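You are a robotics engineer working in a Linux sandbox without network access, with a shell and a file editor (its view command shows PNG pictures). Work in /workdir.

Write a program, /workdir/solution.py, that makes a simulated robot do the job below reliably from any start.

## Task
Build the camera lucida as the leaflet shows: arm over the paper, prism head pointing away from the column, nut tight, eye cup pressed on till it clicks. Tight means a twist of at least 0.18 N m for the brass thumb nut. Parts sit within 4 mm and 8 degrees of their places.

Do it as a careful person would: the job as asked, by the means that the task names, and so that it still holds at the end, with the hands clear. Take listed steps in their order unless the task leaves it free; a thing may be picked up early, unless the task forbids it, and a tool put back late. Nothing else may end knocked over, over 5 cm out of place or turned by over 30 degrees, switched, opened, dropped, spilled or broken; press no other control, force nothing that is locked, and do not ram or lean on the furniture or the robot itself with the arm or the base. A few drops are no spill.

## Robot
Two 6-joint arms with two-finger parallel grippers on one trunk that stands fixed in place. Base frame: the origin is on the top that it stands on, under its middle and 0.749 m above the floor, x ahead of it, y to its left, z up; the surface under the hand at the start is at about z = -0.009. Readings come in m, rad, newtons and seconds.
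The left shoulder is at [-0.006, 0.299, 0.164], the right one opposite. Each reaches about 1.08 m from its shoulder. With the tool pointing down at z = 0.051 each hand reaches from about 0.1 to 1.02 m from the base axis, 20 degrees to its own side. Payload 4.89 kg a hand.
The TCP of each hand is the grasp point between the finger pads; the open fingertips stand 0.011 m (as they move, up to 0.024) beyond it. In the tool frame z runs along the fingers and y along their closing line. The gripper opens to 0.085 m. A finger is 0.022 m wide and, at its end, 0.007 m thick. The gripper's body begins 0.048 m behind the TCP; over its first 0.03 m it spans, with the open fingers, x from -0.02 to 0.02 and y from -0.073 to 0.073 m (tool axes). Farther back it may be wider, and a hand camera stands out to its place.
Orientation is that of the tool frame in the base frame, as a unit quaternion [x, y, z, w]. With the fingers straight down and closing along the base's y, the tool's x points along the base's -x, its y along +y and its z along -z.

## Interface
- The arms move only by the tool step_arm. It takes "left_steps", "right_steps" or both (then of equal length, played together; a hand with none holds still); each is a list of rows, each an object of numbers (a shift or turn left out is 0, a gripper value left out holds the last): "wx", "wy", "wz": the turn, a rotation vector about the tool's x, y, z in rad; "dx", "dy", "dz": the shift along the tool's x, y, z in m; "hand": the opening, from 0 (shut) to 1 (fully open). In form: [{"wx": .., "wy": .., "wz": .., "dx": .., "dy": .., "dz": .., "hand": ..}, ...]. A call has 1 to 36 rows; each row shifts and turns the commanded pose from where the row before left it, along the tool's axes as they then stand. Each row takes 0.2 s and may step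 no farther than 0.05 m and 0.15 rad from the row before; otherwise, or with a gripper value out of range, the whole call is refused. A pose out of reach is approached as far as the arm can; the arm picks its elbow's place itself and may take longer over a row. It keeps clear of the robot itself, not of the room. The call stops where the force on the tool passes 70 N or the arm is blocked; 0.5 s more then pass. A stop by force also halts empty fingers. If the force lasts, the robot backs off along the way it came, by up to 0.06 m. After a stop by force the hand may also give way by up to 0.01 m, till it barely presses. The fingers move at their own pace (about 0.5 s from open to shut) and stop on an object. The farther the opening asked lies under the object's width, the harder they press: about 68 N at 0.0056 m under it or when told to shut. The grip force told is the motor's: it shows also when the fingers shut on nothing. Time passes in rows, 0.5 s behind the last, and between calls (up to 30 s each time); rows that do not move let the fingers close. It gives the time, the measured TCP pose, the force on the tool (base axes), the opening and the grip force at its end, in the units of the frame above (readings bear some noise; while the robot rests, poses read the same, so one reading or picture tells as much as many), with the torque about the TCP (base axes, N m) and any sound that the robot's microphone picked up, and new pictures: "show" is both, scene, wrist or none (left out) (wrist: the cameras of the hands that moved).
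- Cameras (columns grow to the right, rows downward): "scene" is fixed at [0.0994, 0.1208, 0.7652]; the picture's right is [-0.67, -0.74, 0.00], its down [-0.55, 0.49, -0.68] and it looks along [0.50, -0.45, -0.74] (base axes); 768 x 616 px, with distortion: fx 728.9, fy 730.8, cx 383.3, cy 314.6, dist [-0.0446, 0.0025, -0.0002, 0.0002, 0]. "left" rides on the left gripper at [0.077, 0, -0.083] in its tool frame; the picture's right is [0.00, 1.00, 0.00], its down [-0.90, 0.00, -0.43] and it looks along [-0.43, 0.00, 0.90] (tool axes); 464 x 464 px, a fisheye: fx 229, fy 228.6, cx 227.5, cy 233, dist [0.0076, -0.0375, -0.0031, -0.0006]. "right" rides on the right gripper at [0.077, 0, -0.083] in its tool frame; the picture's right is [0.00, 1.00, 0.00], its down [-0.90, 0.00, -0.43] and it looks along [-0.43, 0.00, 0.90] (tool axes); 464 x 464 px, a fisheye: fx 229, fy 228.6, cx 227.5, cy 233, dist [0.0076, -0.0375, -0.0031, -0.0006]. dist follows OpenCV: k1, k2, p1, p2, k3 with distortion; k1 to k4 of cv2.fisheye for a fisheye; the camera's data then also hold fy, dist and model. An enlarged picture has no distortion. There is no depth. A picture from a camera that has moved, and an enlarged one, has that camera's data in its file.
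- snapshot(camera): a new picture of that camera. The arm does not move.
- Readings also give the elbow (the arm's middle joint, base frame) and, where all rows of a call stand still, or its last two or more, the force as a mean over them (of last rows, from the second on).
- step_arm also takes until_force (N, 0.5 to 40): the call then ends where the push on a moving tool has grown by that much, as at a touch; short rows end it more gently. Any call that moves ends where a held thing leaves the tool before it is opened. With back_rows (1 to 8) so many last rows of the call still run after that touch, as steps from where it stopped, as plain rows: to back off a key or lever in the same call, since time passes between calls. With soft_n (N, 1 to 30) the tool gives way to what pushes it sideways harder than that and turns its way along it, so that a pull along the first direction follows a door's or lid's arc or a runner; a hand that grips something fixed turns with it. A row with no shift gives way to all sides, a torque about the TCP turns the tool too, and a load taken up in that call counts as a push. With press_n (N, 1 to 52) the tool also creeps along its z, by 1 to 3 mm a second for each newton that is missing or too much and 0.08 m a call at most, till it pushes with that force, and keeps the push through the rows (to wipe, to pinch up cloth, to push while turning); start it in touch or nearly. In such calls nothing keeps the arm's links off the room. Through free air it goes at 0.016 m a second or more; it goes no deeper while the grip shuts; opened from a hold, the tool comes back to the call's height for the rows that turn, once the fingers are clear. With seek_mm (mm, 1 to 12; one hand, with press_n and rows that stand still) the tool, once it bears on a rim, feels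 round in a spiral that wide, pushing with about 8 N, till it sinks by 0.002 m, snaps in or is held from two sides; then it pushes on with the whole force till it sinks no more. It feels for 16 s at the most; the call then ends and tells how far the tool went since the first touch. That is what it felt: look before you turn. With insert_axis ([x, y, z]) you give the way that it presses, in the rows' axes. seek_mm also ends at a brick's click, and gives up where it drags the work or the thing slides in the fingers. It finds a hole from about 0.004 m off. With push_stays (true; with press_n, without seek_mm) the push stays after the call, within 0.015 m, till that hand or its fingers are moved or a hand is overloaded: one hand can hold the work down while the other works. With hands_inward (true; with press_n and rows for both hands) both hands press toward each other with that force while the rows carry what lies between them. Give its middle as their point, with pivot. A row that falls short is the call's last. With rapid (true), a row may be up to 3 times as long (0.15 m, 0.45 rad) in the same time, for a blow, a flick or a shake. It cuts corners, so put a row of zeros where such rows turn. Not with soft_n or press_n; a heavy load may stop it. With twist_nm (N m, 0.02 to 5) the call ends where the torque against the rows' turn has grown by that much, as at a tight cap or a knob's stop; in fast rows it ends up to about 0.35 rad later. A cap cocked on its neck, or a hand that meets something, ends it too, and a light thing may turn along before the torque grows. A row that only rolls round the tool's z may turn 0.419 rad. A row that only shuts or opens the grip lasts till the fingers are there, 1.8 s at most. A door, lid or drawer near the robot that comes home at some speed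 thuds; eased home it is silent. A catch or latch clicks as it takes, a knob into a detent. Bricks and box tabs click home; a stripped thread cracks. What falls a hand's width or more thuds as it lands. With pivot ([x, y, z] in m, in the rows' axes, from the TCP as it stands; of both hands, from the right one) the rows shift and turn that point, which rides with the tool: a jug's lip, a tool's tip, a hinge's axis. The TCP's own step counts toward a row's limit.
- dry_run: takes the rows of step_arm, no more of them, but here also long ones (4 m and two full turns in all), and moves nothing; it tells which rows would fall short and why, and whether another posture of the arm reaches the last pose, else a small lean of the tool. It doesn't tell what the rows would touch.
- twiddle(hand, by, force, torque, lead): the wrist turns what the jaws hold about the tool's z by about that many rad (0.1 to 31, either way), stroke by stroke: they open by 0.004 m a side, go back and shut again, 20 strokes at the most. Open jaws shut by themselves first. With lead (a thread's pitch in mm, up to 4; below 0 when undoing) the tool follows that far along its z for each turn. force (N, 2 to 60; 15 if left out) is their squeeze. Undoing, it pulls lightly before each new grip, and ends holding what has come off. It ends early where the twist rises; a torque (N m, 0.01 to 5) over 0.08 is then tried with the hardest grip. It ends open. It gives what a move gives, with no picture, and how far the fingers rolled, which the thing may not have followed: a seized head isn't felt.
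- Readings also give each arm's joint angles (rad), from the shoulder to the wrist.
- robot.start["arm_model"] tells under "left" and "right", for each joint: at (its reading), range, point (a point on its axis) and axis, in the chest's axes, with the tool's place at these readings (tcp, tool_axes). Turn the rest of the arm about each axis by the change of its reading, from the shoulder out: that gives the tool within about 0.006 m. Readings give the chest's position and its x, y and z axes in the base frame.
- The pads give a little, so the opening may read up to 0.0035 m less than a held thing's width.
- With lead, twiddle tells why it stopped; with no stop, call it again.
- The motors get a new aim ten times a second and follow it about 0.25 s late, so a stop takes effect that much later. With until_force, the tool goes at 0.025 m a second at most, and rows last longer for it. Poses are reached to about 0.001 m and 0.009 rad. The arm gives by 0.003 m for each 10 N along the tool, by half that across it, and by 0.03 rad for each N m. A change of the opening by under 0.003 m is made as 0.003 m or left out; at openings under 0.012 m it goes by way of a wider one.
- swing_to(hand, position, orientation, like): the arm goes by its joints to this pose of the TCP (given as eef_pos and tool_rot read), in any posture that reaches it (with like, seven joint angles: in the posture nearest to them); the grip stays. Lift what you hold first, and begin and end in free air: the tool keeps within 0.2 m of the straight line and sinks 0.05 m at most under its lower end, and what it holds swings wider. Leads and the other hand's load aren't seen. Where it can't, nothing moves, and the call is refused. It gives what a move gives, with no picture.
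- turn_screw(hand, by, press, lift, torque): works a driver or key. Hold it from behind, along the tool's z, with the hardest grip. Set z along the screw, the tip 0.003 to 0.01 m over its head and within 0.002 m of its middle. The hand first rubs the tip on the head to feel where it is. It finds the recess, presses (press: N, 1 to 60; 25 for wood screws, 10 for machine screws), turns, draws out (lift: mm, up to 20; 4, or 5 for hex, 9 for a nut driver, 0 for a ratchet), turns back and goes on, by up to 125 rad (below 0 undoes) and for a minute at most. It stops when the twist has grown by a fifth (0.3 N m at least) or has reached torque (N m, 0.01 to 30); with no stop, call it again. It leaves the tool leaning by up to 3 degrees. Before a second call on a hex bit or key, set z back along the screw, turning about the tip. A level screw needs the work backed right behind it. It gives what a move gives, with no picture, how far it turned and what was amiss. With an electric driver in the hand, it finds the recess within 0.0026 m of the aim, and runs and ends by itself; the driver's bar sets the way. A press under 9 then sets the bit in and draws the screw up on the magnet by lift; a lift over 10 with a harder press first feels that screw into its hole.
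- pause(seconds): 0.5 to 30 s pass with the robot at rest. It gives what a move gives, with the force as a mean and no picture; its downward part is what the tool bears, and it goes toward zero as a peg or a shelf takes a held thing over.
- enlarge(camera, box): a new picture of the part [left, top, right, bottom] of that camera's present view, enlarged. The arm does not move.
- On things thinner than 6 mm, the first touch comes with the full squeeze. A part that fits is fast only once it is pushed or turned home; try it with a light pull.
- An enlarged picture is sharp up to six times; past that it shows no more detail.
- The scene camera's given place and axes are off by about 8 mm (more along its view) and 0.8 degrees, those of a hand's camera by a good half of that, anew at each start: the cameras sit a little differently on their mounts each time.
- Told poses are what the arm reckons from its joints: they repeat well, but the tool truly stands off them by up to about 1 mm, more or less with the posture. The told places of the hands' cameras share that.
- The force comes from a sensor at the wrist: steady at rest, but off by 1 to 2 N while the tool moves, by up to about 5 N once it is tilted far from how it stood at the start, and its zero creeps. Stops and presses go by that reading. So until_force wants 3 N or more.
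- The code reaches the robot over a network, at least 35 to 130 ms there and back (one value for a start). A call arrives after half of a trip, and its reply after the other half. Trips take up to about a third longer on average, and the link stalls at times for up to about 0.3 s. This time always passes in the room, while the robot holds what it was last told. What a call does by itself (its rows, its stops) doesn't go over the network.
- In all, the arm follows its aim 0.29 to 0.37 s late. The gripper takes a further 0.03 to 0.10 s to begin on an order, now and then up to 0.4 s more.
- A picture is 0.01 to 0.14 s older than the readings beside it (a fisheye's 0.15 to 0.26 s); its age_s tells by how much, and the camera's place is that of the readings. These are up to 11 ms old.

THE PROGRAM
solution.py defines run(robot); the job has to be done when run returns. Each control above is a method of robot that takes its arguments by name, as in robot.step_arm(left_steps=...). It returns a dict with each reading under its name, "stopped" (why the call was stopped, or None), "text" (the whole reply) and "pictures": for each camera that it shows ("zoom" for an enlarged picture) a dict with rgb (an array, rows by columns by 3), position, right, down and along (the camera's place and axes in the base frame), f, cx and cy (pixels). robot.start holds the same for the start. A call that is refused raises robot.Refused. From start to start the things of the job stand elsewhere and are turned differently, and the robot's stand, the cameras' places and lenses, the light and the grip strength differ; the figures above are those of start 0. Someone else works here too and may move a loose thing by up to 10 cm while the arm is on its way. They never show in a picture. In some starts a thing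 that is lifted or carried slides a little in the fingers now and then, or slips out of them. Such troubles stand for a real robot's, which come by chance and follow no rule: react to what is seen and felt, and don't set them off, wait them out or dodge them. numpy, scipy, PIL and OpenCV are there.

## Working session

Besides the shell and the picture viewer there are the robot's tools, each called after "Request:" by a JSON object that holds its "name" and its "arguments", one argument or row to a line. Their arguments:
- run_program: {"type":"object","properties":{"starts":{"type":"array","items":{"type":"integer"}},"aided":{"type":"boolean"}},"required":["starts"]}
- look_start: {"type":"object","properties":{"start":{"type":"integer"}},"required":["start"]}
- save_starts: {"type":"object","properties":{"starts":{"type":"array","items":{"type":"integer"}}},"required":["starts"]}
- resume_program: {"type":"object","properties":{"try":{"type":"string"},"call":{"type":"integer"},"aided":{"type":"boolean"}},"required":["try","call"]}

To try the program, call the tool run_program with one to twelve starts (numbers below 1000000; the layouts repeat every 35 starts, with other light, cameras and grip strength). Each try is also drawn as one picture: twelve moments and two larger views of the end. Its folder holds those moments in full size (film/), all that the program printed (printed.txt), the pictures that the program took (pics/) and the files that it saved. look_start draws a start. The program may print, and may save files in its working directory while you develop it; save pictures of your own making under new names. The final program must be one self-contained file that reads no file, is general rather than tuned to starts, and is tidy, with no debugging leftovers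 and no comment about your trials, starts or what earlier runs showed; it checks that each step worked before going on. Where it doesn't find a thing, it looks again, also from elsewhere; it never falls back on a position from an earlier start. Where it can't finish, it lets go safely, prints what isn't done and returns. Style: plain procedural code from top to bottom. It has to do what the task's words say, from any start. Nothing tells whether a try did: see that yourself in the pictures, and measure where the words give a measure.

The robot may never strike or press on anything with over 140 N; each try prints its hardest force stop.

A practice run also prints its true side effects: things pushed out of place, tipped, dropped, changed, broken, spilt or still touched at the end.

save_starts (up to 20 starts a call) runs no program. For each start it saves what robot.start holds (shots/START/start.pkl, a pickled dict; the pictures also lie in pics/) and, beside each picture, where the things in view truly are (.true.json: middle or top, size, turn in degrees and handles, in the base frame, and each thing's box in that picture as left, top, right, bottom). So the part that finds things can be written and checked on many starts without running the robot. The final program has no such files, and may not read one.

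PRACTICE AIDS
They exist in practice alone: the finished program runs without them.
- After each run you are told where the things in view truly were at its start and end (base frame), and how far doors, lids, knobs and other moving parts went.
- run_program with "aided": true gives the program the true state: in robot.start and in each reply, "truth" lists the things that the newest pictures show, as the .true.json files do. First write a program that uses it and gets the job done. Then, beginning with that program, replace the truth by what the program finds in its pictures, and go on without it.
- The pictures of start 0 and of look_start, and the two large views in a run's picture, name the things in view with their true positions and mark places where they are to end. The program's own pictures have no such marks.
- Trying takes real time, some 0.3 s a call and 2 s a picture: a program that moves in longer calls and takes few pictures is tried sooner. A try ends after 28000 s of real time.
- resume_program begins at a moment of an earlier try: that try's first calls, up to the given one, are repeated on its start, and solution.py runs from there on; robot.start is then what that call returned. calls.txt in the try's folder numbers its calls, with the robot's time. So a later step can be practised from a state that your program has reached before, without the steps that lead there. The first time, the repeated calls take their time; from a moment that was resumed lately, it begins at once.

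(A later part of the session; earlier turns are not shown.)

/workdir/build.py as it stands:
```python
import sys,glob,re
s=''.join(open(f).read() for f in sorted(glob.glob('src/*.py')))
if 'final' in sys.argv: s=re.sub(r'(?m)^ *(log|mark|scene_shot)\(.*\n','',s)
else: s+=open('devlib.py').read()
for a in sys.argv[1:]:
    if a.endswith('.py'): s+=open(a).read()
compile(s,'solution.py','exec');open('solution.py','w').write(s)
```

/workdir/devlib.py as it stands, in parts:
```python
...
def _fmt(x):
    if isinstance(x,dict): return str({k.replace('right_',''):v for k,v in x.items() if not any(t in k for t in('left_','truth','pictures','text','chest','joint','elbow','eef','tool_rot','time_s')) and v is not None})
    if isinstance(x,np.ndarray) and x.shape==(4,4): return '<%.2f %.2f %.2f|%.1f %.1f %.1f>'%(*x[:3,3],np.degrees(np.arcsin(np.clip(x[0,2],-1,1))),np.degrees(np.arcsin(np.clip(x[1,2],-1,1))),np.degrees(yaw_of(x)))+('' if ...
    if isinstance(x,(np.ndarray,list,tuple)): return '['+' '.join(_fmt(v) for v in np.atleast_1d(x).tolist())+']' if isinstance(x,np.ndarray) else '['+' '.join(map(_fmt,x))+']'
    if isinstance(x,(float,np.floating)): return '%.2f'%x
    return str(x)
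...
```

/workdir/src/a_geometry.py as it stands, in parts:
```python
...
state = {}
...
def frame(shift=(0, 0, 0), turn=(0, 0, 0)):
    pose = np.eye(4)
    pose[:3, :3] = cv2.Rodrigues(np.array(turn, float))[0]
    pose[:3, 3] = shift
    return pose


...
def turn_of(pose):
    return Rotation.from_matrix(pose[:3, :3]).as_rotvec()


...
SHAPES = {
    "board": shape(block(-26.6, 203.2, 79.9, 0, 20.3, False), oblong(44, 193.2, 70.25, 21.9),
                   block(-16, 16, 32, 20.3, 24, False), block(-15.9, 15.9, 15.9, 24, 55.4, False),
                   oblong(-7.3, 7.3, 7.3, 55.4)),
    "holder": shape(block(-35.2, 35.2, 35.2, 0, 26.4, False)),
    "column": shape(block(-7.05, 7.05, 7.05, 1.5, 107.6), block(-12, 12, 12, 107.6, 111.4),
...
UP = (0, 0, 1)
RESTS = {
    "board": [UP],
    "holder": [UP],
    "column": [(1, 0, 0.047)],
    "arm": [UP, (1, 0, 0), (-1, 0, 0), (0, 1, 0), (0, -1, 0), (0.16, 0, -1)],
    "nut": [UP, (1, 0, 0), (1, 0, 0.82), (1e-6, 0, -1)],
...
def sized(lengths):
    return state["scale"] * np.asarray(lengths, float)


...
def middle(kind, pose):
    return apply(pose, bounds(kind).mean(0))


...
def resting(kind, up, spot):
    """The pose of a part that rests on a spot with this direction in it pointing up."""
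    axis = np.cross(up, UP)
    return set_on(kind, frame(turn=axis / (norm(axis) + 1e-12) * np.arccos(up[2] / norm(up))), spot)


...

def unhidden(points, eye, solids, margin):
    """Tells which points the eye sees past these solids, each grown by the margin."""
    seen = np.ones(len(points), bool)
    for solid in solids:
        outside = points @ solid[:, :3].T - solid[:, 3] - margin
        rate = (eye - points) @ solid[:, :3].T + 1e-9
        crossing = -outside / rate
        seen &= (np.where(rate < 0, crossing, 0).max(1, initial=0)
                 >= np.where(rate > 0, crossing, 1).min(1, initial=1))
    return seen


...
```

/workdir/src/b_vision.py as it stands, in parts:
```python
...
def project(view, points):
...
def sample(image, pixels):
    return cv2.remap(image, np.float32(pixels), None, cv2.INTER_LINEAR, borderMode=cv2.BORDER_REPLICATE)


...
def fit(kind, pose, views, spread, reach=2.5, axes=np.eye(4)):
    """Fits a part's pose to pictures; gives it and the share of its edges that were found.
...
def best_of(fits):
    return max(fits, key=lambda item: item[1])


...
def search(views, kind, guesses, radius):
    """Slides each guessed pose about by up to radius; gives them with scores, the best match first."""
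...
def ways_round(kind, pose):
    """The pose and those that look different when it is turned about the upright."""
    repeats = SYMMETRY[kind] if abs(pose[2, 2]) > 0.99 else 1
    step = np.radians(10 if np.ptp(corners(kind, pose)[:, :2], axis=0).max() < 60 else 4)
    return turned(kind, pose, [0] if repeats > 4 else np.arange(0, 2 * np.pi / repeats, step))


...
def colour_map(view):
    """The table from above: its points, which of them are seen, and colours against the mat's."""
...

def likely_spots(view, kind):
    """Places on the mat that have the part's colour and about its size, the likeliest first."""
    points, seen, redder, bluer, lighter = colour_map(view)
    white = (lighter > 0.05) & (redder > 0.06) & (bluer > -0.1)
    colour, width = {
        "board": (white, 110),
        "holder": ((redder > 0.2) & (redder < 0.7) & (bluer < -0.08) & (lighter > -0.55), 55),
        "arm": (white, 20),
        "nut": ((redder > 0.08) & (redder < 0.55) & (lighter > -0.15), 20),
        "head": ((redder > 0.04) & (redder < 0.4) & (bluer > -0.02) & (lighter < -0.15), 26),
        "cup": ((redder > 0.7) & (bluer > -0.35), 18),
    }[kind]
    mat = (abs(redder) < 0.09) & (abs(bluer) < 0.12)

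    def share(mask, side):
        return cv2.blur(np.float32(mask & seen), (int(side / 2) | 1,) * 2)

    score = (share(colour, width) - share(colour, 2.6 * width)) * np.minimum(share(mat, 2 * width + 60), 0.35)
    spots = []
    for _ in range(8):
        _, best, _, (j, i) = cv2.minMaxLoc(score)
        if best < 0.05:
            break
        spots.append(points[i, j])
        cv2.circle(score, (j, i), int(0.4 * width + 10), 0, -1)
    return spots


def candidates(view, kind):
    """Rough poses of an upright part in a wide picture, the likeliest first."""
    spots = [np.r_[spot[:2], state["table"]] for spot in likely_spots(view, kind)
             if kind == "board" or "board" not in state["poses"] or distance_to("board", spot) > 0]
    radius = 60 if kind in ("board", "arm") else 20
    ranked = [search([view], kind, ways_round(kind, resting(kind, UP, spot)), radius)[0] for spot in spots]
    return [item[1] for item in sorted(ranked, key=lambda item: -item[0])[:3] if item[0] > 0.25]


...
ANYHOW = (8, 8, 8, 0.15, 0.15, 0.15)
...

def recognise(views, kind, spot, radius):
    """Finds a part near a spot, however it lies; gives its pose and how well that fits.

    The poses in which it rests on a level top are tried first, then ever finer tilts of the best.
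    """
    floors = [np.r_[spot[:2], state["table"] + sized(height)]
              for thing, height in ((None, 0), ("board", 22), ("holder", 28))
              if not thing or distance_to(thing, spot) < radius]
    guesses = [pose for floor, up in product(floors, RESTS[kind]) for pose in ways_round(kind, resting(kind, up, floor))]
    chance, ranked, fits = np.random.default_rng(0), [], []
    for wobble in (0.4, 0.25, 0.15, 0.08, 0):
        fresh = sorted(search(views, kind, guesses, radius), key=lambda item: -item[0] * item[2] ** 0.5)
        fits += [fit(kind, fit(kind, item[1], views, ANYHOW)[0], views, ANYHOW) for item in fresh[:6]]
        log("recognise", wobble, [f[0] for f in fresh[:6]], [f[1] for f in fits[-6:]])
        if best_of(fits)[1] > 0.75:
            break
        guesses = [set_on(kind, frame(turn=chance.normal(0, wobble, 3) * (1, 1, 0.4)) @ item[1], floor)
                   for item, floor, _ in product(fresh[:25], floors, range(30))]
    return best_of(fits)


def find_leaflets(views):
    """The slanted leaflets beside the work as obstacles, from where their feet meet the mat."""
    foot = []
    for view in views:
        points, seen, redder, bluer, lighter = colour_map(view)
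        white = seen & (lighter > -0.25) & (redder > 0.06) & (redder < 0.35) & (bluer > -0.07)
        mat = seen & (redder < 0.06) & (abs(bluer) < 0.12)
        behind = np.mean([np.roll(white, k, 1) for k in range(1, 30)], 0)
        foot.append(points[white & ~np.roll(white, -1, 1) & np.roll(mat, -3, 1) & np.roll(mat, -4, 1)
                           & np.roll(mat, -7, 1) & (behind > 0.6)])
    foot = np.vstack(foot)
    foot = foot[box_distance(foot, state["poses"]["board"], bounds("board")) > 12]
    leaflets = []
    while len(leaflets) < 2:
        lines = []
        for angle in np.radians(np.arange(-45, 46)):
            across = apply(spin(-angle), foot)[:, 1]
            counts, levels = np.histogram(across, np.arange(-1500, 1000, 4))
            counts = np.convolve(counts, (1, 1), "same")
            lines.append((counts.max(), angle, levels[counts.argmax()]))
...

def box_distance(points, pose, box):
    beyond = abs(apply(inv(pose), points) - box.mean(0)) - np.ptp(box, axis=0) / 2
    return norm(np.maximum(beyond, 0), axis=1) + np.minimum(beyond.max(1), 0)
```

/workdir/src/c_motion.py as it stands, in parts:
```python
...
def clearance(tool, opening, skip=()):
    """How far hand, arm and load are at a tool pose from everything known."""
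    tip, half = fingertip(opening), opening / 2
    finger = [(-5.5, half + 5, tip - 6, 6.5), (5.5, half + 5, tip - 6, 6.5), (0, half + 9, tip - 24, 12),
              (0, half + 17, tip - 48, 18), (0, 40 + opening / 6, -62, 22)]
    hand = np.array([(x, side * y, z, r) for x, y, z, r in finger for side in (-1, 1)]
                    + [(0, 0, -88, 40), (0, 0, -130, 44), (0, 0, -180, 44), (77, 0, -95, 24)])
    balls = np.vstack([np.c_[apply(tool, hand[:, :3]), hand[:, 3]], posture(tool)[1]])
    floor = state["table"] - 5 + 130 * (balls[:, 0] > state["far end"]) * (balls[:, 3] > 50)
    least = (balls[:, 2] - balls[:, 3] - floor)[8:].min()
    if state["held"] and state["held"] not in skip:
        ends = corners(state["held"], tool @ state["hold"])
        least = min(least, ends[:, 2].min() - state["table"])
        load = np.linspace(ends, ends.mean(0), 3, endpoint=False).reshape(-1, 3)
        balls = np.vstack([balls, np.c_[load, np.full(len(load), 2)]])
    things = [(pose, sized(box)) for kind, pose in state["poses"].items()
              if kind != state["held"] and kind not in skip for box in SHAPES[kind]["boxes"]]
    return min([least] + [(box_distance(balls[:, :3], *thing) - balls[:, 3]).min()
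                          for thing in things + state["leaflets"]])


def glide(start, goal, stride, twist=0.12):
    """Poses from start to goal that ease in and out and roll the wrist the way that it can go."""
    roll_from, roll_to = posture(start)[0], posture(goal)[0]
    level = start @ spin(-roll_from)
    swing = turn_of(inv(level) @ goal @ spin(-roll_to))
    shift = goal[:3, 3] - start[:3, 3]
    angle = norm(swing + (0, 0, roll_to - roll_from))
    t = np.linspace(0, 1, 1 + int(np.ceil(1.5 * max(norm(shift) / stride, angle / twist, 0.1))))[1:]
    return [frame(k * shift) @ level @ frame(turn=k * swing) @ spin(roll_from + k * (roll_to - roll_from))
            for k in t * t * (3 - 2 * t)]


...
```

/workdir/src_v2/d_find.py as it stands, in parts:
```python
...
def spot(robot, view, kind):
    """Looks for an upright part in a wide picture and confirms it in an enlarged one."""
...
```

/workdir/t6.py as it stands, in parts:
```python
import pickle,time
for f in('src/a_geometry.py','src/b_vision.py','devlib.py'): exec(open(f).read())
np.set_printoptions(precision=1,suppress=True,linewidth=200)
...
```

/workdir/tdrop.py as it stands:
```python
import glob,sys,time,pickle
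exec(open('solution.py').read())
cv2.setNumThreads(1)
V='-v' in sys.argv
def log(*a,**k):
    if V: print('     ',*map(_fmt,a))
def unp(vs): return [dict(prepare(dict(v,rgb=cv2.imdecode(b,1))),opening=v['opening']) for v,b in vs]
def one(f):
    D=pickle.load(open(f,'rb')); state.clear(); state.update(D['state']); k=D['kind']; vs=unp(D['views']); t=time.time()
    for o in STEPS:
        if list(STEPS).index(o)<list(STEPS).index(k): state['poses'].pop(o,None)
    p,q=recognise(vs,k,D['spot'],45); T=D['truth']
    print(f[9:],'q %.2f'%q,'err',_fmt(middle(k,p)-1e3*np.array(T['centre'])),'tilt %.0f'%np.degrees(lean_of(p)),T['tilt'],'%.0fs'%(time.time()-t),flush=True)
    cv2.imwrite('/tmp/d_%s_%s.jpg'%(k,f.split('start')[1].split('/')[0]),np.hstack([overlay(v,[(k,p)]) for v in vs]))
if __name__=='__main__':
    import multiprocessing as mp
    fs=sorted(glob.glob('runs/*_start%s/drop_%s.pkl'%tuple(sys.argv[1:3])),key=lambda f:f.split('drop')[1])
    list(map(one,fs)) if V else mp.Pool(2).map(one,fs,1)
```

```bash
cd /workdir && python3 - <<'EOF'
import re
p='src/b_vision.py'; s=open(p).read()
a=s.index('def recognise('); b=s.index('def find_leaflets(')
s=s[:a]+'''def recognise(views, kind, spot, radius):
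    """Finds a part on or just above a spot, however it lies; gives its pose and how well that fits.

    The poses in which it rests on a level top are tried first, then ever finer tilts of the best.
    """
    guesses = [pose for height, up in product((0, 7, 14, 21, 28), {UP, *RESTS[kind]})
               for pose in ways_round(kind, resting(kind, up, spot + (0, 0, height)))]
    chance, fits = np.random.default_rng(0), [(guesses[0], 0)]
    for wobble in (0.35, 0.2, 0.1, 0):
        ranked = sorted(search(views, kind, guesses, radius), key=lambda item: -item[0] * item[2] ** 0.5)
        room = room_round([middle(kind, item[1]) for item in ranked], [kind])
        likely = [item[1] for item, free in zip(ranked, room) if free > -4][:40]
        fits += [fit(kind, fit(kind, pose, views, ANYHOW)[0], views, ANYHOW) for pose in likely[:8]]
        log("recognise", wobble, [f[0] for f in ranked[:6]], [f[1] for f in fits[-8:]])
        if best_of(fits)[1] > 0.75 or not likely:
            break
        guesses = []
        for pose in 40 * likely:
            tilted = frame(turn=chance.normal(0, wobble, 3) * (1, 1, 0.4)) @ pose
            centre = (*spot[:2], middle(kind, pose)[2] + chance.normal(0, 12 * wobble))
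            guesses.append(frame(centre - middle(kind, tilted)) @ tilted)
    return best_of(fits)


def changed_spots(before, after):
    """Places where something other than the mat has appeared between two sets of wide pictures."""
    changes = []
    for old, new in zip(before, after):
        points, seen, redder, bluer, lighter = colour_map(new)
        difference = norm(np.subtract(colour_map(old)[2:], (redder, bluer, lighter)), axis=0)
        fresh = seen & (difference > 0.15) & ((abs(redder) > 0.07) | (abs(bluer) > 0.12))
        score = cv2.GaussianBlur(cv2.morphologyEx(np.float32(fresh), cv2.MORPH_OPEN, np.ones((3, 3))), (0, 0), 12)
        changes += peaks_of(score, points, 0.015, 30)
    spots = []
    for _, point in sorted(changes, key=lambda item: -item[0]):
        if all(norm(point[:2] - other[:2]) > 45 for other in spots):
            spots.append(np.r_[point[:2], state["table"]])
    return spots[:5]


'''+s[b:]
s=s.replace('''    spots = []
    for _ in range(8):
        _, best, _, (j, i) = cv2.minMaxLoc(score)
        if best < 0.05:
            break
        spots.append(points[i, j])
        cv2.circle(score, (j, i), int(0.4 * width + 10), 0, -1)
    return spots
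''','''    return [np.r_[point[:2], state["table"]] for _, point in peaks_of(score, points, 0.05, int(0.4 * width + 10))]
''')
s=s.replace('''def likely_spots(''','''def peaks_of(score, points, least, apart):
    """The highest peaks of a map, as (height, point)."""
    peaks = []
    while len(peaks) < 8 and score.max() > least:
        _, height, _, (j, i) = cv2.minMaxLoc(score)
        peaks.append((height, points[i, j]))
        cv2.circle(score, (j, i), apart, 0, -1)
    return peaks


def likely_spots(''')
s=s.replace('''[np.r_[spot[:2], state["table"]] for spot in likely_spots(view, kind)
''','''[spot for spot in likely_spots(view, kind)
''')
a=s.index('def box_distance('); bd=s[a:]; s=s[:a]
open(p,'w').write(s)
p='src/a_geometry.py'; s=open(p).read()
s=s.replace('def unhidden(',bd+'''def room_round(points, skip):
    """How far points are from the leaflets and from all parts but the skipped ones."""
    things = [(pose, sized(box)) for kind, pose in state["poses"].items() if kind not in skip
              for box in SHAPES[kind]["boxes"]]
    distances = [box_distance(points, *thing) for thing in things + state["leaflets"]]
    return np.reshape(distances, (-1, len(points))).min(0, initial=1000)


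def unhidden(''')
open(p,'w').write(s)
p='src/c_motion.py'; s=open(p).read()
a=s.index('    things = [(pose, sized(box))'); b=s.index('def glide(')
s=s[:a]+'''    return min(least, *(room_round(balls[:, :3], [state["held"], *skip]) - balls[:, 3]))


'''+s[b:]
open(p,'w').write(s)
p='tdrop.py'; s=open(p).read()
s=s.replace("    p,q=recognise(","    cs=changed_spots(unp(D['old']),unp(D['new']))\n    p,q=recognise(").replace("flush=True","[int(norm(c[:2]-1e3*np.array(T['centre'][:2]))) for c in cs],flush=True")
open(p,'w').write(s)
EOF
python3 build.py; export OMP_NUM_THREADS=1 OPENBLAS_NUM_THREADS=1; time python3 tdrop.py '*' '*'
```

```text
start5/drop_arm.pkl q 0.85 err [-0.04 0.67 0.06] tilt 89 90 17s [14, 45, 73, 657, 668]
start6/drop_arm.pkl q 0.87 err [0.14 -0.63 -0.12] tilt 16 15 30s [13, 48, 418, 430, 514]
start1/drop_arm.pkl q 0.81 err [-0.41 0.61 0.64] tilt 89 90 17s [22, 42, 81, 161, 378]
start5/drop_column.pkl q 0.82 err [0.18 -0.16 1.74] tilt 88 87 5s [144, 5, 81, 65, 54]
start9/drop_arm.pkl q 0.86 err [-0.59 0.33 0.03] tilt 168 168 17s [18, 102, 30, 111, 291]
start1/drop_column.pkl q 0.78 err [0.98 -0.33 0.25] tilt 88 87 5s [3, 83, 62, 57, 138]
start6/drop_column.pkl q 0.81 err [-0.48 -0.83 -0.22] tilt 103 103 17s [33, 86, 26, 281, 344]
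start9/drop_column.pkl q 0.77 err [-0.23 0.40 -0.08] tilt 88 87 5s [21, 58, 39, 81, 59]
start5/drop_cup.pkl q 0.95 err [0.50 -0.60 0.99] tilt 83 83 2s [2, 62, 270, 293, 364]
start6/drop_cup.pkl q 0.92 err [-0.06 -0.83 -0.63] tilt 83 83 2s [426, 3, 324, 360, 347]
start1/drop_cup.pkl q 0.96 err [-0.21 0.02 0.23] tilt 0 0 3s [3, 180, 381, 471, 99]
start9/drop_cup.pkl q 0.97 err [-0.30 0.12 0.34] tilt 0 0 3s [5, 170, 262, 54]
start5/drop_head.pkl q 0.84 err [0.05 -0.21 1.27] tilt 1 0 11s [8, 426, 302, 496, 135]
start1/drop_head.pkl q 0.82 err [0.22 0.33 0.45] tilt 90 90 10s [7, 289, 123, 54, 67]
start6/drop_head.pkl q 0.87 err [-0.13 -1.40 -0.38] tilt 145 146 40s [7, 590, 453, 407, 326]
start5/drop_nut.pkl q 0.91 err [-0.36 -0.24 1.67] tilt 0 0 4s [192, 356, 326, 333, 211]
start6/drop_nut.pkl q 0.94 err [0.15 -0.40 -0.38] tilt 41 41 4s [482, 391, 414, 423, 397]
start1/drop_nut.pkl q 0.91 err [-0.18 0.60 0.36] tilt 0 0 4s [5, 67, 174, 400, 253]
start9/drop_head.pkl q 0.60 err [-5.96 -0.65 3.62] tilt 58 123 52s [15, 76, 66, 58, 75]
real	2m14.496s
user	4m5.337s
sys	0m0.773s
```

```bash
cd /workdir && python3 - <<'EOF'
p='src/b_vision.py'; s=open(p).read()
a=s.index('        points, seen, redder, bluer, lighter = colour_map(new)'); b=s.index('    spots = []\n    for _, point in sorted(changes')
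s=s[:a]+'''        points, seen, redder, bluer, _ = colour_map(new)
        ratio = np.maximum(new["image"] / cv2.dilate(old["image"], None), cv2.erode(old["image"], None) / new["image"])
        fresh = seen & (sample(ratio.max(2), project(new, points)) > 1.1) & ((abs(redder) > 0.07) | (abs(bluer) > 0.12))
        changes += peaks_of(cv2.GaussianBlur(np.float32(fresh), (0, 0), 12), points, 0.015, 35)
'''+s[b:]
open(p,'w').write(s)
EOF
python3 build.py; cat > t2.py <<'EOF'
from tdrop import *
for f in sorted(glob.glob('runs/*/drop_*.pkl')):
    D=pickle.load(open(f,'rb')); state.clear(); state.update(D['state']); T=D['truth']
    cs=changed_spots(unp(D['old']),unp(D['new']))
    print(f[9:],[int(norm(c[:2]-1e3*np.array(T['centre'][:2]))) for c in cs])
EOF
python3 t2.py
```

```text
start1/drop_arm.pkl [167, 329, 215, 343, 363]
start1/drop_column.pkl [81, 1, 54, 69, 142]
start1/drop_cup.pkl [430, 411, 2, 422, 361]
start1/drop_head.pkl [7, 348, 269, 456, 436]
start1/drop_nut.pkl [14, 398, 252, 215, 195]
start5/drop_arm.pkl [14, 671, 621, 663, 56]
start5/drop_column.pkl [427, 262, 402, 379, 296]
start5/drop_cup.pkl [5, 540, 423, 309, 382]
start5/drop_head.pkl [6, 569, 601, 144, 242]
start5/drop_nut.pkl [436, 343, 417, 251, 301]
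start6/drop_arm.pkl [4, 416, 62, 77, 668]
start6/drop_column.pkl [34, 93, 36, 343, 263]
start6/drop_cup.pkl [3, 155, 114, 113, 359]
start6/drop_head.pkl [2, 72, 67, 70, 69]
start6/drop_nut.pkl [355, 322, 136, 278, 130]
start9/drop_arm.pkl [27, 47, 516, 478, 687]
start9/drop_column.pkl [23, 71, 46, 445, 93]
start9/drop_cup.pkl [3, 279, 140, 249, 205]
start9/drop_head.pkl [10, 506, 638, 380, 550]
```

```bash
cd /workdir && cat > t2.py <<'EOF'
from tdrop import *
rows=[]
for f in ['runs/018_start5/drop_nut.pkl','runs/018_start6/drop_nut.pkl','runs/018_start1/drop_arm.pkl']:
    D=pickle.load(open(f,'rb')); state.clear(); state.update(D['state']); T=D['truth']; ims=[]
    for o,n in zip(unp(D['old']),unp(D['new'])):
        d=inv(o['told'])@n['told']; print(_fmt(d[:3,3]),_fmt(1e3*turn_of(d)),np.median(n['image']/o['image']),o['age_s'])
        r=np.log(n['image']/o['image']); im=np.uint8(np.clip(128+400*r,0,255)); cv2.circle(im,tuple(project(n,1e3*np.array(T['centre'])).astype(int).tolist()),20,(0,0,255)); ims.append(im)
    rows.append(np.hstack([unp(D['new'])[0]['rgb'][...,::-1]]+ims))
cv2.imwrite('/tmp/m.jpg',np.vstack(rows))
EOF
python3 t2.py
```

```text
Traceback (most recent call last):
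  File "/workdir/t2.py", line 6, in <module>
    d=inv(o['told'])@n['told']; print(_fmt(d[:3,3]),_fmt(1e3*turn_of(d)),np.median(n['image']/o['image']),o['age_s'])
                                      ^^^^
NameError: name '_fmt' is not defined
```

View /tmp/m.jpg

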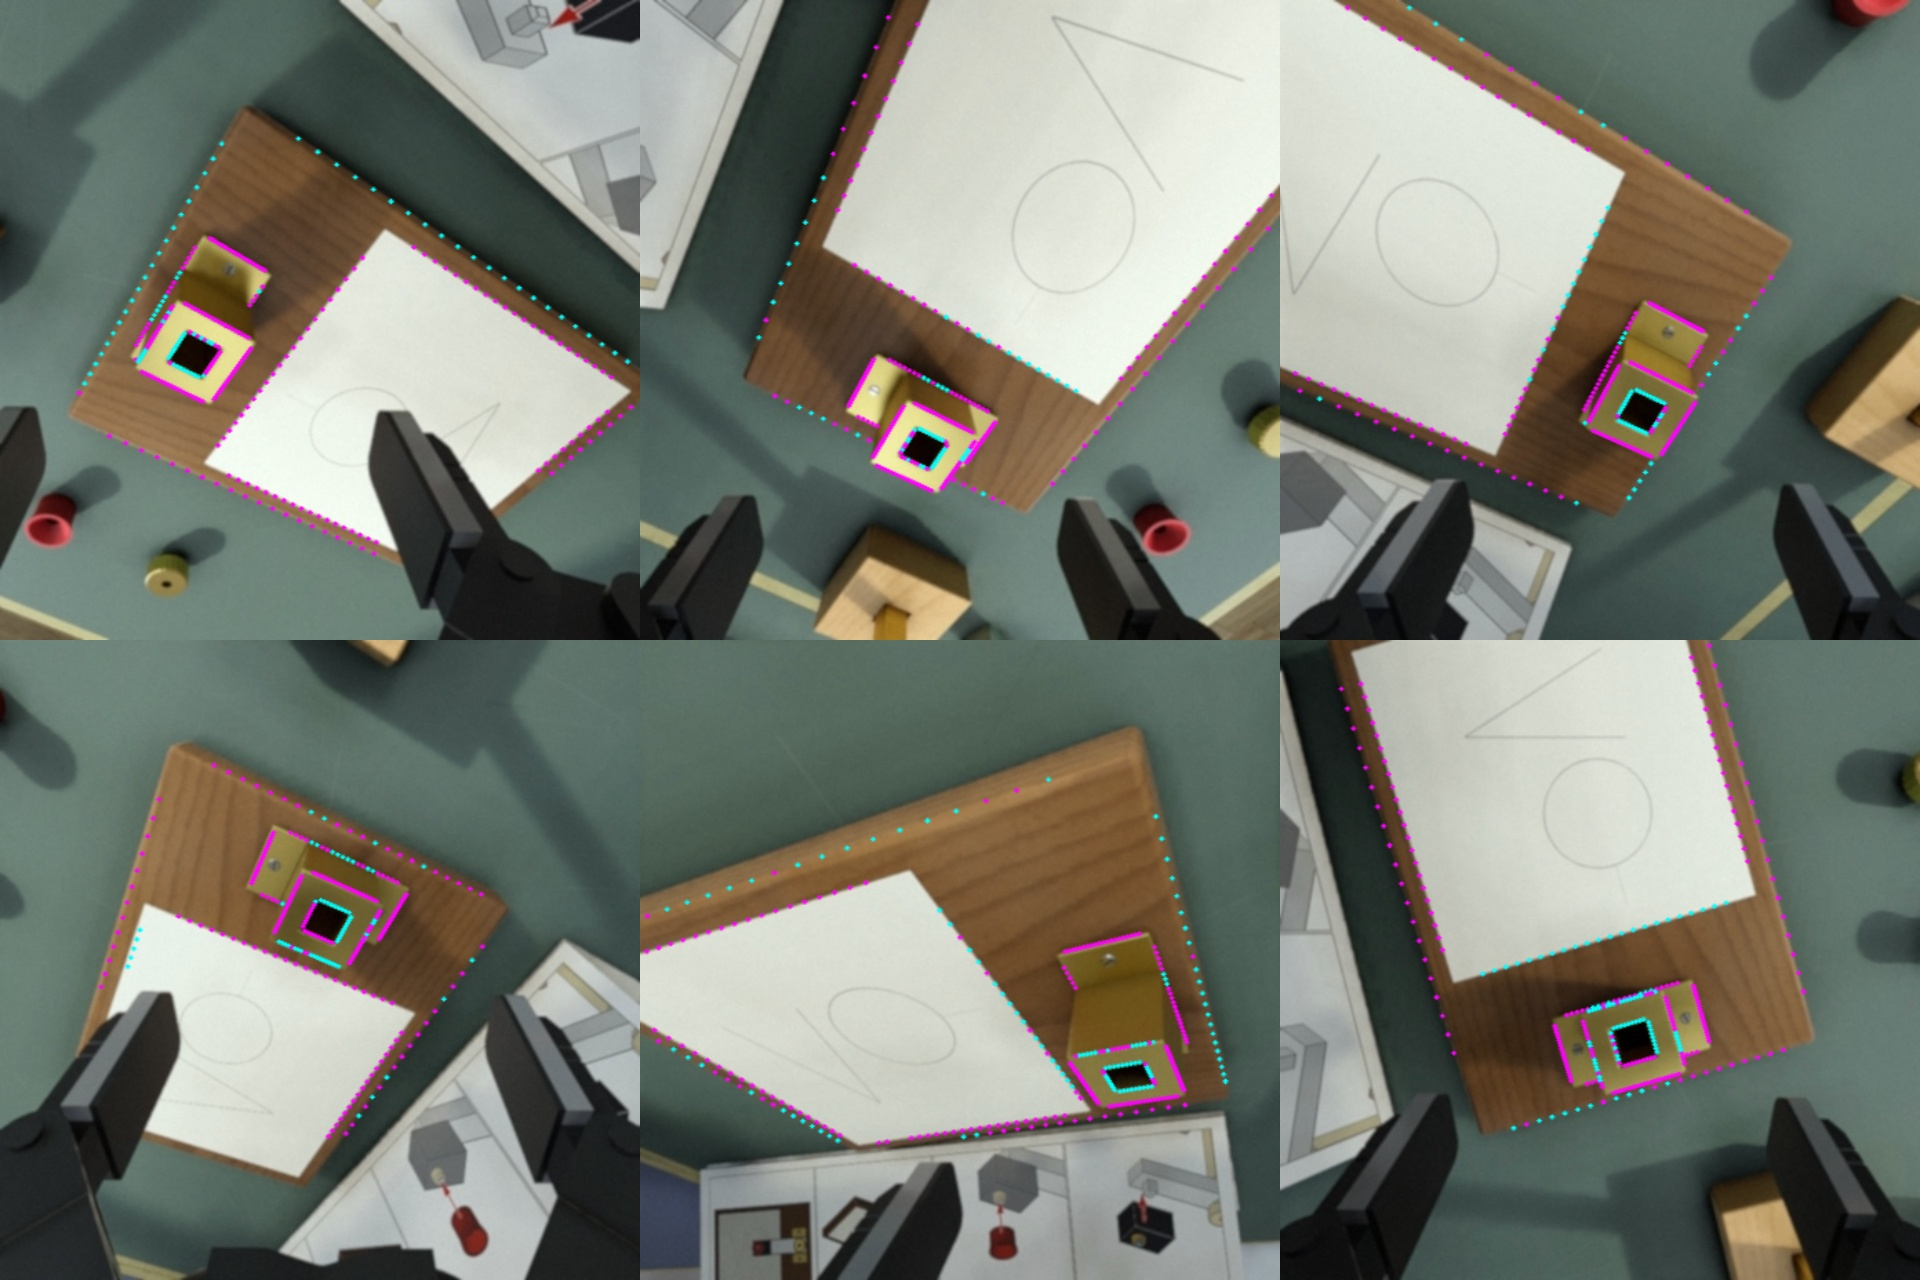

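```bash
cd /workdir && echo "fmt=_fmt" >> tdrop.py && sed -i 's/_fmt/fmt/g' t2.py && sed -i "s#np.vstack(rows))#cv2.resize(np.vstack(rows),None,fx=.75,fy=.75))#" t2.py && python3 t2.py
```

```text
[0.80 2.12 0.68] [10.25 -6.07 -3.82] 1.0521333 0.216
[0.40 -0.67 0.01] [-1.34 -0.97 -1.03] 0.98759294 0.215
[-1.10 0.35 -0.27] [3.35 3.81 1.29] 0.9902886 0.221
[0.39 -0.86 -0.52] [-3.58 0.51 -10.66] 0.91945827 0.198
[0.50 0.32 0.49] [2.01 3.45 0.42] 0.96686184 0.185
[-2.00 -0.74 -0.79] [-4.25 -4.69 5.98] 0.981009 0.174
[-1.40 -0.66 0.01] [-0.80 1.96 -11.07] 1.0011313 0.186
[2.00 1.27 -1.50] [-0.01 2.74 8.66] 1.0729287 0.157
[-0.31 -0.02 1.88] [2.95 -6.50 4.99] 0.9157376 0.168
```

View /tmp/m.jpg

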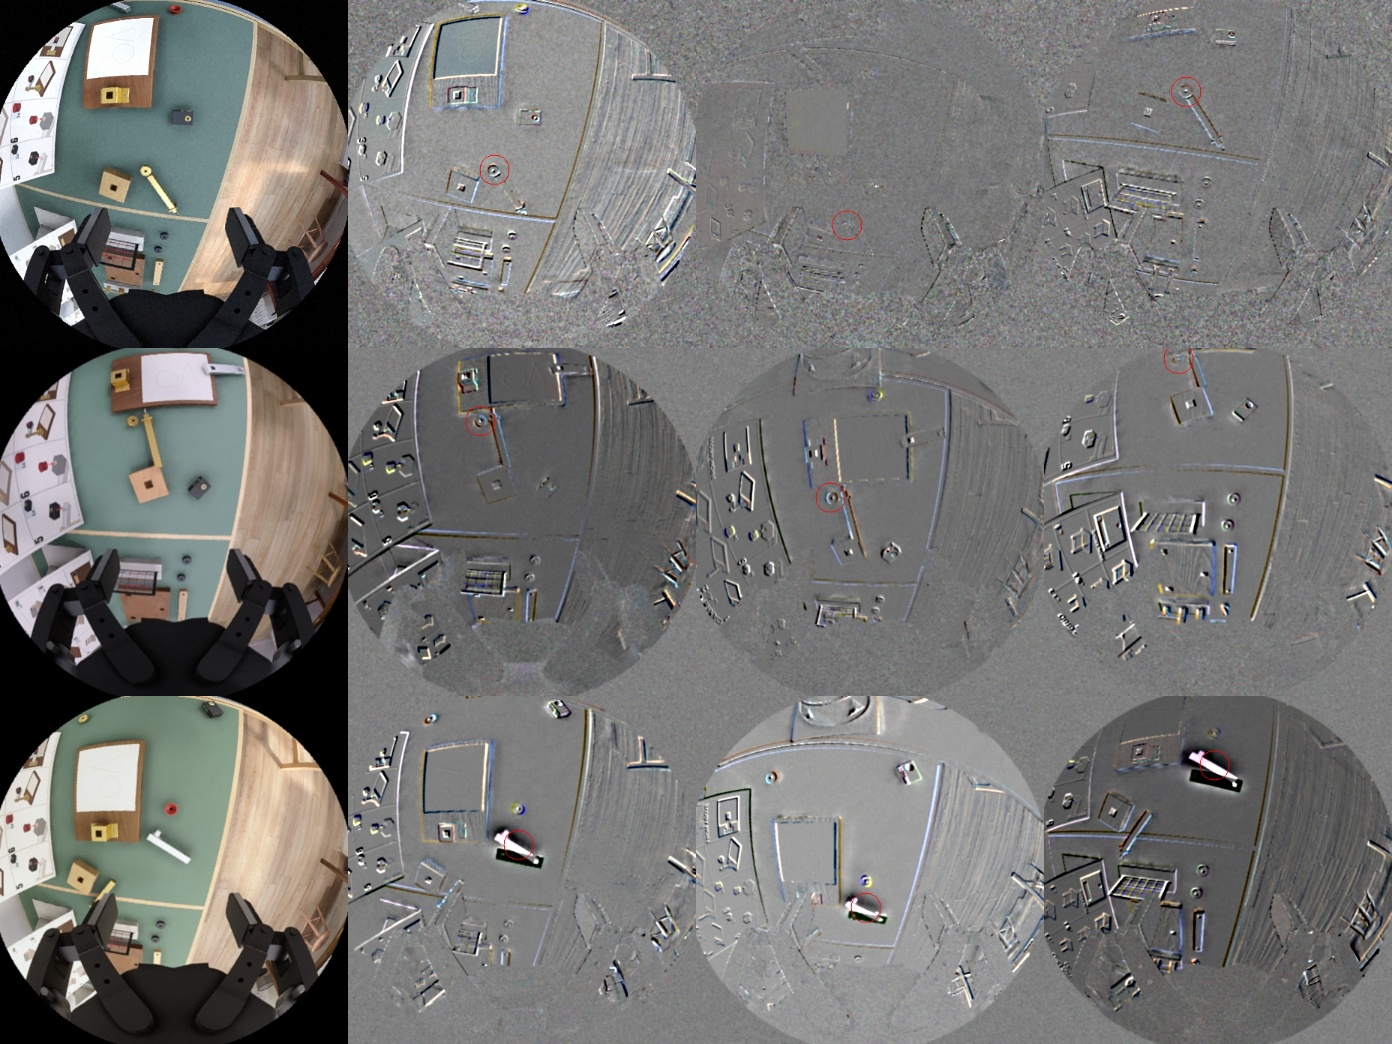

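```bash
cd /workdir && python3 - <<'EOF'
p='src/b_vision.py'; s=open(p).read()
a=s.index('        points, seen, redder, bluer, _ = colour_map(new)'); b=s.index('        changes += peaks_of')
s=s[:a]+'''        points, seen, redder, bluer, lighter = colour_map(new)
        was, now = np.dstack(colour_map(old)[2:]), np.dstack([redder, bluer, lighter])
        beyond = now - np.clip(now, cv2.erode(was, np.ones((5, 5))), cv2.dilate(was, np.ones((5, 5))))
        fresh = seen & (norm(beyond * (1, 1, 0.7), axis=2) > 0.1) & ((abs(redder) > 0.07) | (abs(bluer) > 0.12))
'''+s[b:]
open(p,'w').write(s)
EOF
python3 build.py; cat > t2.py <<'EOF'
from tdrop import *
for f in sorted(glob.glob('runs/*/drop_*.pkl')):
    D=pickle.load(open(f,'rb')); state.clear(); state.update(D['state']); T=D['truth']
    cs=changed_spots(unp(D['old']),unp(D['new']))
    print(f[9:],[int(norm(c[:2]-1e3*np.array(T['centre'][:2]))) for c in cs])
EOF
python3 t2.py
```

```text
start1/drop_arm.pkl [23, 47, 93]
start1/drop_column.pkl [3, 92, 66, 74, 150]
start1/drop_cup.pkl [3]
start1/drop_head.pkl [7, 63, 77, 66]
start1/drop_nut.pkl [5, 67]
start5/drop_arm.pkl [9, 62, 79]
start5/drop_column.pkl [1, 140, 90, 68, 72]
start5/drop_cup.pkl [0, 70]
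start5/drop_head.pkl [2, 143, 70]
start5/drop_nut.pkl []
start6/drop_arm.pkl [2, 71, 414, 69, 73]
start6/drop_column.pkl [34, 38, 108, 77, 66]
start6/drop_cup.pkl [3]
start6/drop_head.pkl [9, 62, 78, 69, 71]
start6/drop_nut.pkl []
start9/drop_arm.pkl [34, 35, 60]
start9/drop_column.pkl [17, 71, 43, 87, 68]
start9/drop_cup.pkl [3]
start9/drop_head.pkl [13, 72, 181, 66, 83]
```

```bash
cd /workdir && W=330 ./lg 017_start2 "press|twiddle|down|seek|FAILED|seated" 40; tail -8 runs/017_start2/calls.txt | cut -c1-250
```

```text
c56 t116 seated? column <-111.42 48.17 -14.24|-0.0 0.1 -160.8> 
c74 t148 down -0.97 <0.18 0.32 -0.97|0.1 -0.1 0.1> [0.00 -0.10 0.60] 
c89 t174 seated? column <0.15 -0.03 0.79|-0.1 0.1 -0.2> 
c99 t203 seated? arm <63.01 -187.27 -132.52|0.2 0.5 -114.1> 
c118 t234 down -1.13 <-0.50 0.40 -1.13|0.1 -0.1 -0.0> [0.40 -0.30 -1.40] 
c136 t260 seated? arm <-0.54 0.34 0.26|1.6 -0.1 0.5> 
c146 t289 seated? nut <-70.10 -117.16 -147.36|-1.1 0.2 -169.0> 
c163 t318 down 3.72 <0.87 0.18 3.71|-0.0 -0.0 -0.3> [1.70 -0.30 0.50] 
c184 t344 seated? nut <0.24 0.30 6.96|0.4 -0.1 1.6> 
c190 t425 twiddle {'contact_force': [0.3, 0.1, 0.1], 'mean force': [0.37, 0.02, 0.15], 'wrist_torque': [0.0, 0.04, 0.0], 'gripper_width': 0.038, 'grip_force': 0.1, 'fingers rolled': 18.326, 'strokes': 7} <-0.76 -0.38 30.70|0.5 0.2 -159.7>v 
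c191 t493 twiddle {'stopped': 'the twist at the wrist rose to the torque asked for', 'contact_force': [0.6, -0.1, 0.3], 'mean force': [0.92, -0.36, 0.39], 'wrist_torque': [0.04, 0.09, 0.0], 'gripper_width': 0.0376, 'grip_force': 0.0, 'fingers rolled': 13.003, 'strokes': 7} <-1.49 0.27 28.40|0.3 -0.2 -28.5>v 
c212 t520 seated? nut <0.30 0.48 1.25|-0.3 -1.1 2.4> 
c222 t548 seated? head <171.93 -51.67 -143.91|-0.8 0.3 -64.2> 
c239 t578 down -1.91 <-0.56 -0.01 -1.92|0.4 -0.1 0.1> [0.80 0.20 1.90] 
c260 t603 seated? head <-1.14 -0.07 -0.22|-0.2 0.9 -0.1> 
c270 t630 seated? cup <161.43 27.45 -171.31|-0.3 -0.7 -167.9> 
c297 t660 down -0.54 <0.56 0.21 -0.55|0.4 0.1 -0.1> [0.60 0.60 3.60] 
c315 t686 seated? cup <0.08 -0.23 1.92|-1.4 -0.2 3.2> 
c322 t704 press 10 {'contact_force': [-1.2, 0.3, 9.0], 'mean force': [-1.34, 0.26, 8.52], 'wrist_torque': [0.07, 0.14, 0.0], 'gripper_width': 0.0244, 'grip_force': 53.6} <-0.73 0.20 27.22|1.6 0.5 -11.3>v 
c323 t707 press 20 {'contact_force': [-6.5, 0.8, 19.4], 'mean force': [-5.65, 1.01, 17.91], 'wrist_torque': [0.12, 0.15, 0.01], 'gripper_width': 0.0244, 'grip_force': 54.3, 'heard': 'snap'} <-0.10 0.33 25.94|1.7 0.6 -11.3>v 
c324 t709 press 30 {'contact_force': [-11.2, 2.5, 29.9], 'mean force': [-10.67, 2.26, 28.52], 'wrist_torque': [0.16, 0.2, 0.03], 'gripper_width': 0.0244, 'grip_force': 53.9} <0.18 0.49 25.75|1.6 0.6 -11.3>v 
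c325 t711 press 40 {'contact_force': [-14.7, 3.3, 39.5], 'mean force': [-14.21, 3.13, 38.39], 'wrist_torque': [0.13, 0.18, 0.0], 'gripper_width': 0.0244, 'grip_force': 54.6} <0.55 0.77 25.26|1.5 0.8 -11.1>v 
c326 t714 press 50 {'contact_force': [-18.7, 3.3, 49.1], 'mean force': [-18.78, 3.52, 48.39], 'wrist_torque': [-0.01, 0.24, -0.03], 'gripper_width': 0.0244, 'grip_force': 54.2} <0.98 0.75 24.78|1.5 1.1 -11.3>v 
c328 t718 FAILED cup the arm did not arrive (out of reach) <453.10 -477.70 234.60|-0.1 0.0 157.7>v 
c361 t772 seated? cup <-0.15 -0.16 0.41|0.1 -0.2 3.4> 
c368 t790 press 10 {'contact_force': [-1.4, 0.7, 8.5], 'mean force': [-1.66, 0.79, 8.72], 'wrist_torque': [0.07, 0.09, 0.02], 'gripper_width': 0.0244, 'grip_force': 53.4} <-0.94 -0.70 25.35|1.3 0.9 -12.1>v 
c369 t793 press 20 {'contact_force': [-7.8, 2.6, 19.9], 'mean force': [-6.02, 1.77, 18.53], 'wrist_torque': [0.03, 0.17, 0.02], 'gripper_width': 0.0244, 'grip_force': 53.5} <-0.93 -0.70 25.15|1.4 0.8 -12.1>v 
c370 t795 press 30 {'contact_force': [-12.1, 3.9, 31.9], 'mean force': [-10.31, 3.16, 28.81], 'wrist_torque': [0.04, 0.22, 0.03], 'gripper_width': 0.0244, 'grip_force': 53.8} <-0.43 -0.61 24.67|1.3 0.9 -12.1>v 
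c371 t798 press 40 {'contact_force': [-15.5, 3.4, 41.5], 'mean force': [-13.95, 3.72, 38.62], 'wrist_torque': [-0.03, 0.29, -0.02], 'gripper_width': 0.0244, 'grip_force': 53.9} <0.47 -0.44 24.39|1.2 1.1 -12.2>v 
c372 t800 press 50 {'contact_force': [-17.8, 4.0, 48.9], 'mean force': [-17.78, 4.31, 48.29], 'wrist_torque': [-0.11, 0.37, -0.03], 'gripper_width': 0.0244, 'grip_force': 53.6} <0.82 -0.07 23.91|1.3 1.4 -12.2>v 
c374 t805 FAILED cup the arm did not arrive (out of reach) <453.30 -477.10 233.40|0.0 -0.4 157.3>v 
c407 t858 seated? cup <0.02 -0.21 0.26|0.1 -0.7 12.1> 
c414 t876 press 10 {'contact_force': [-2.5, 0.9, 10.8], 'mean force': [-2.12, 0.98, 9.24], 'wrist_torque': [0.02, 0.07, 0.01], 'gripper_width': 0.0244, 'grip_force': 53.8} <-0.14 -1.25 25.64|0.4 1.4 -11.9>v 
c415 t879 press 20 {'contact_force': [-7.3, 2.1, 21.3], 'mean force': [-6.4, 1.96, 18.94], 'wrist_torque': [0.01, 0.18, 0.01], 'gripper_width': 0.0244, 'grip_force': 54.1} <0.08 -1.30 25.34|0.5 1.4 -11.9>v 
c416 t881 press 30 {'contact_force': [-9.9, 2.7, 28.7], 'mean force': [-10.52, 3.01, 28.45], 'wrist_torque': [0.02, 0.21, 0.01], 'gripper_width': 0.0244, 'grip_force': 54.1} <0.29 -1.36 25.24|0.5 1.5 -11.9>v 
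c417 t883 press 40 {'contact_force': [-14.2, 4.4, 39.2], 'mean force': [-14.0, 4.33, 38.29], 'wrist_torque': [0.03, 0.26, 0.02], 'gripper_width': 0.0244, 'grip_force': 54.7} <0.62 -0.38 24.87|0.5 1.5 -11.9>v 
c418 t886 press 50 {'contact_force': [-19.8, 5.1, 51.8], 'mean force': [-18.48, 4.6, 48.79], 'wrist_torque': [-0.12, 0.37, -0.03], 'gripper_width': 0.0244, 'grip_force': 54.8} <1.12 -0.27 24.18|0.4 1.9 -12.0>v 
c420 t890 FAILED cup the arm did not arrive (out of reach) <453.90 -477.00 234.30|-0.0 -0.2 157.5>v 
c453 t944 seated? cup <0.17 -0.14 0.44|-0.1 -0.4 15.9> 
c460 t962 press 10 {'contact_force': [-0.6, 0.2, 9.1], 'mean force': [-1.19, 0.29, 8.94], 'wrist_torque': [0.1, 0.12, 0.01], 'gripper_width': 0.0244, 'grip_force': 53.6} <0.24 -0.55 26.31|0.6 1.2 -11.7>v 
459 960.1 s step_arm
460 962.5 s step_arm
461 964.8 s step_arm
462 967.1 s step_arm
463 969.5 s step_arm
464 971.8 s step_arm
465 974.2 s step_arm
466 976.7 s step_arm
```

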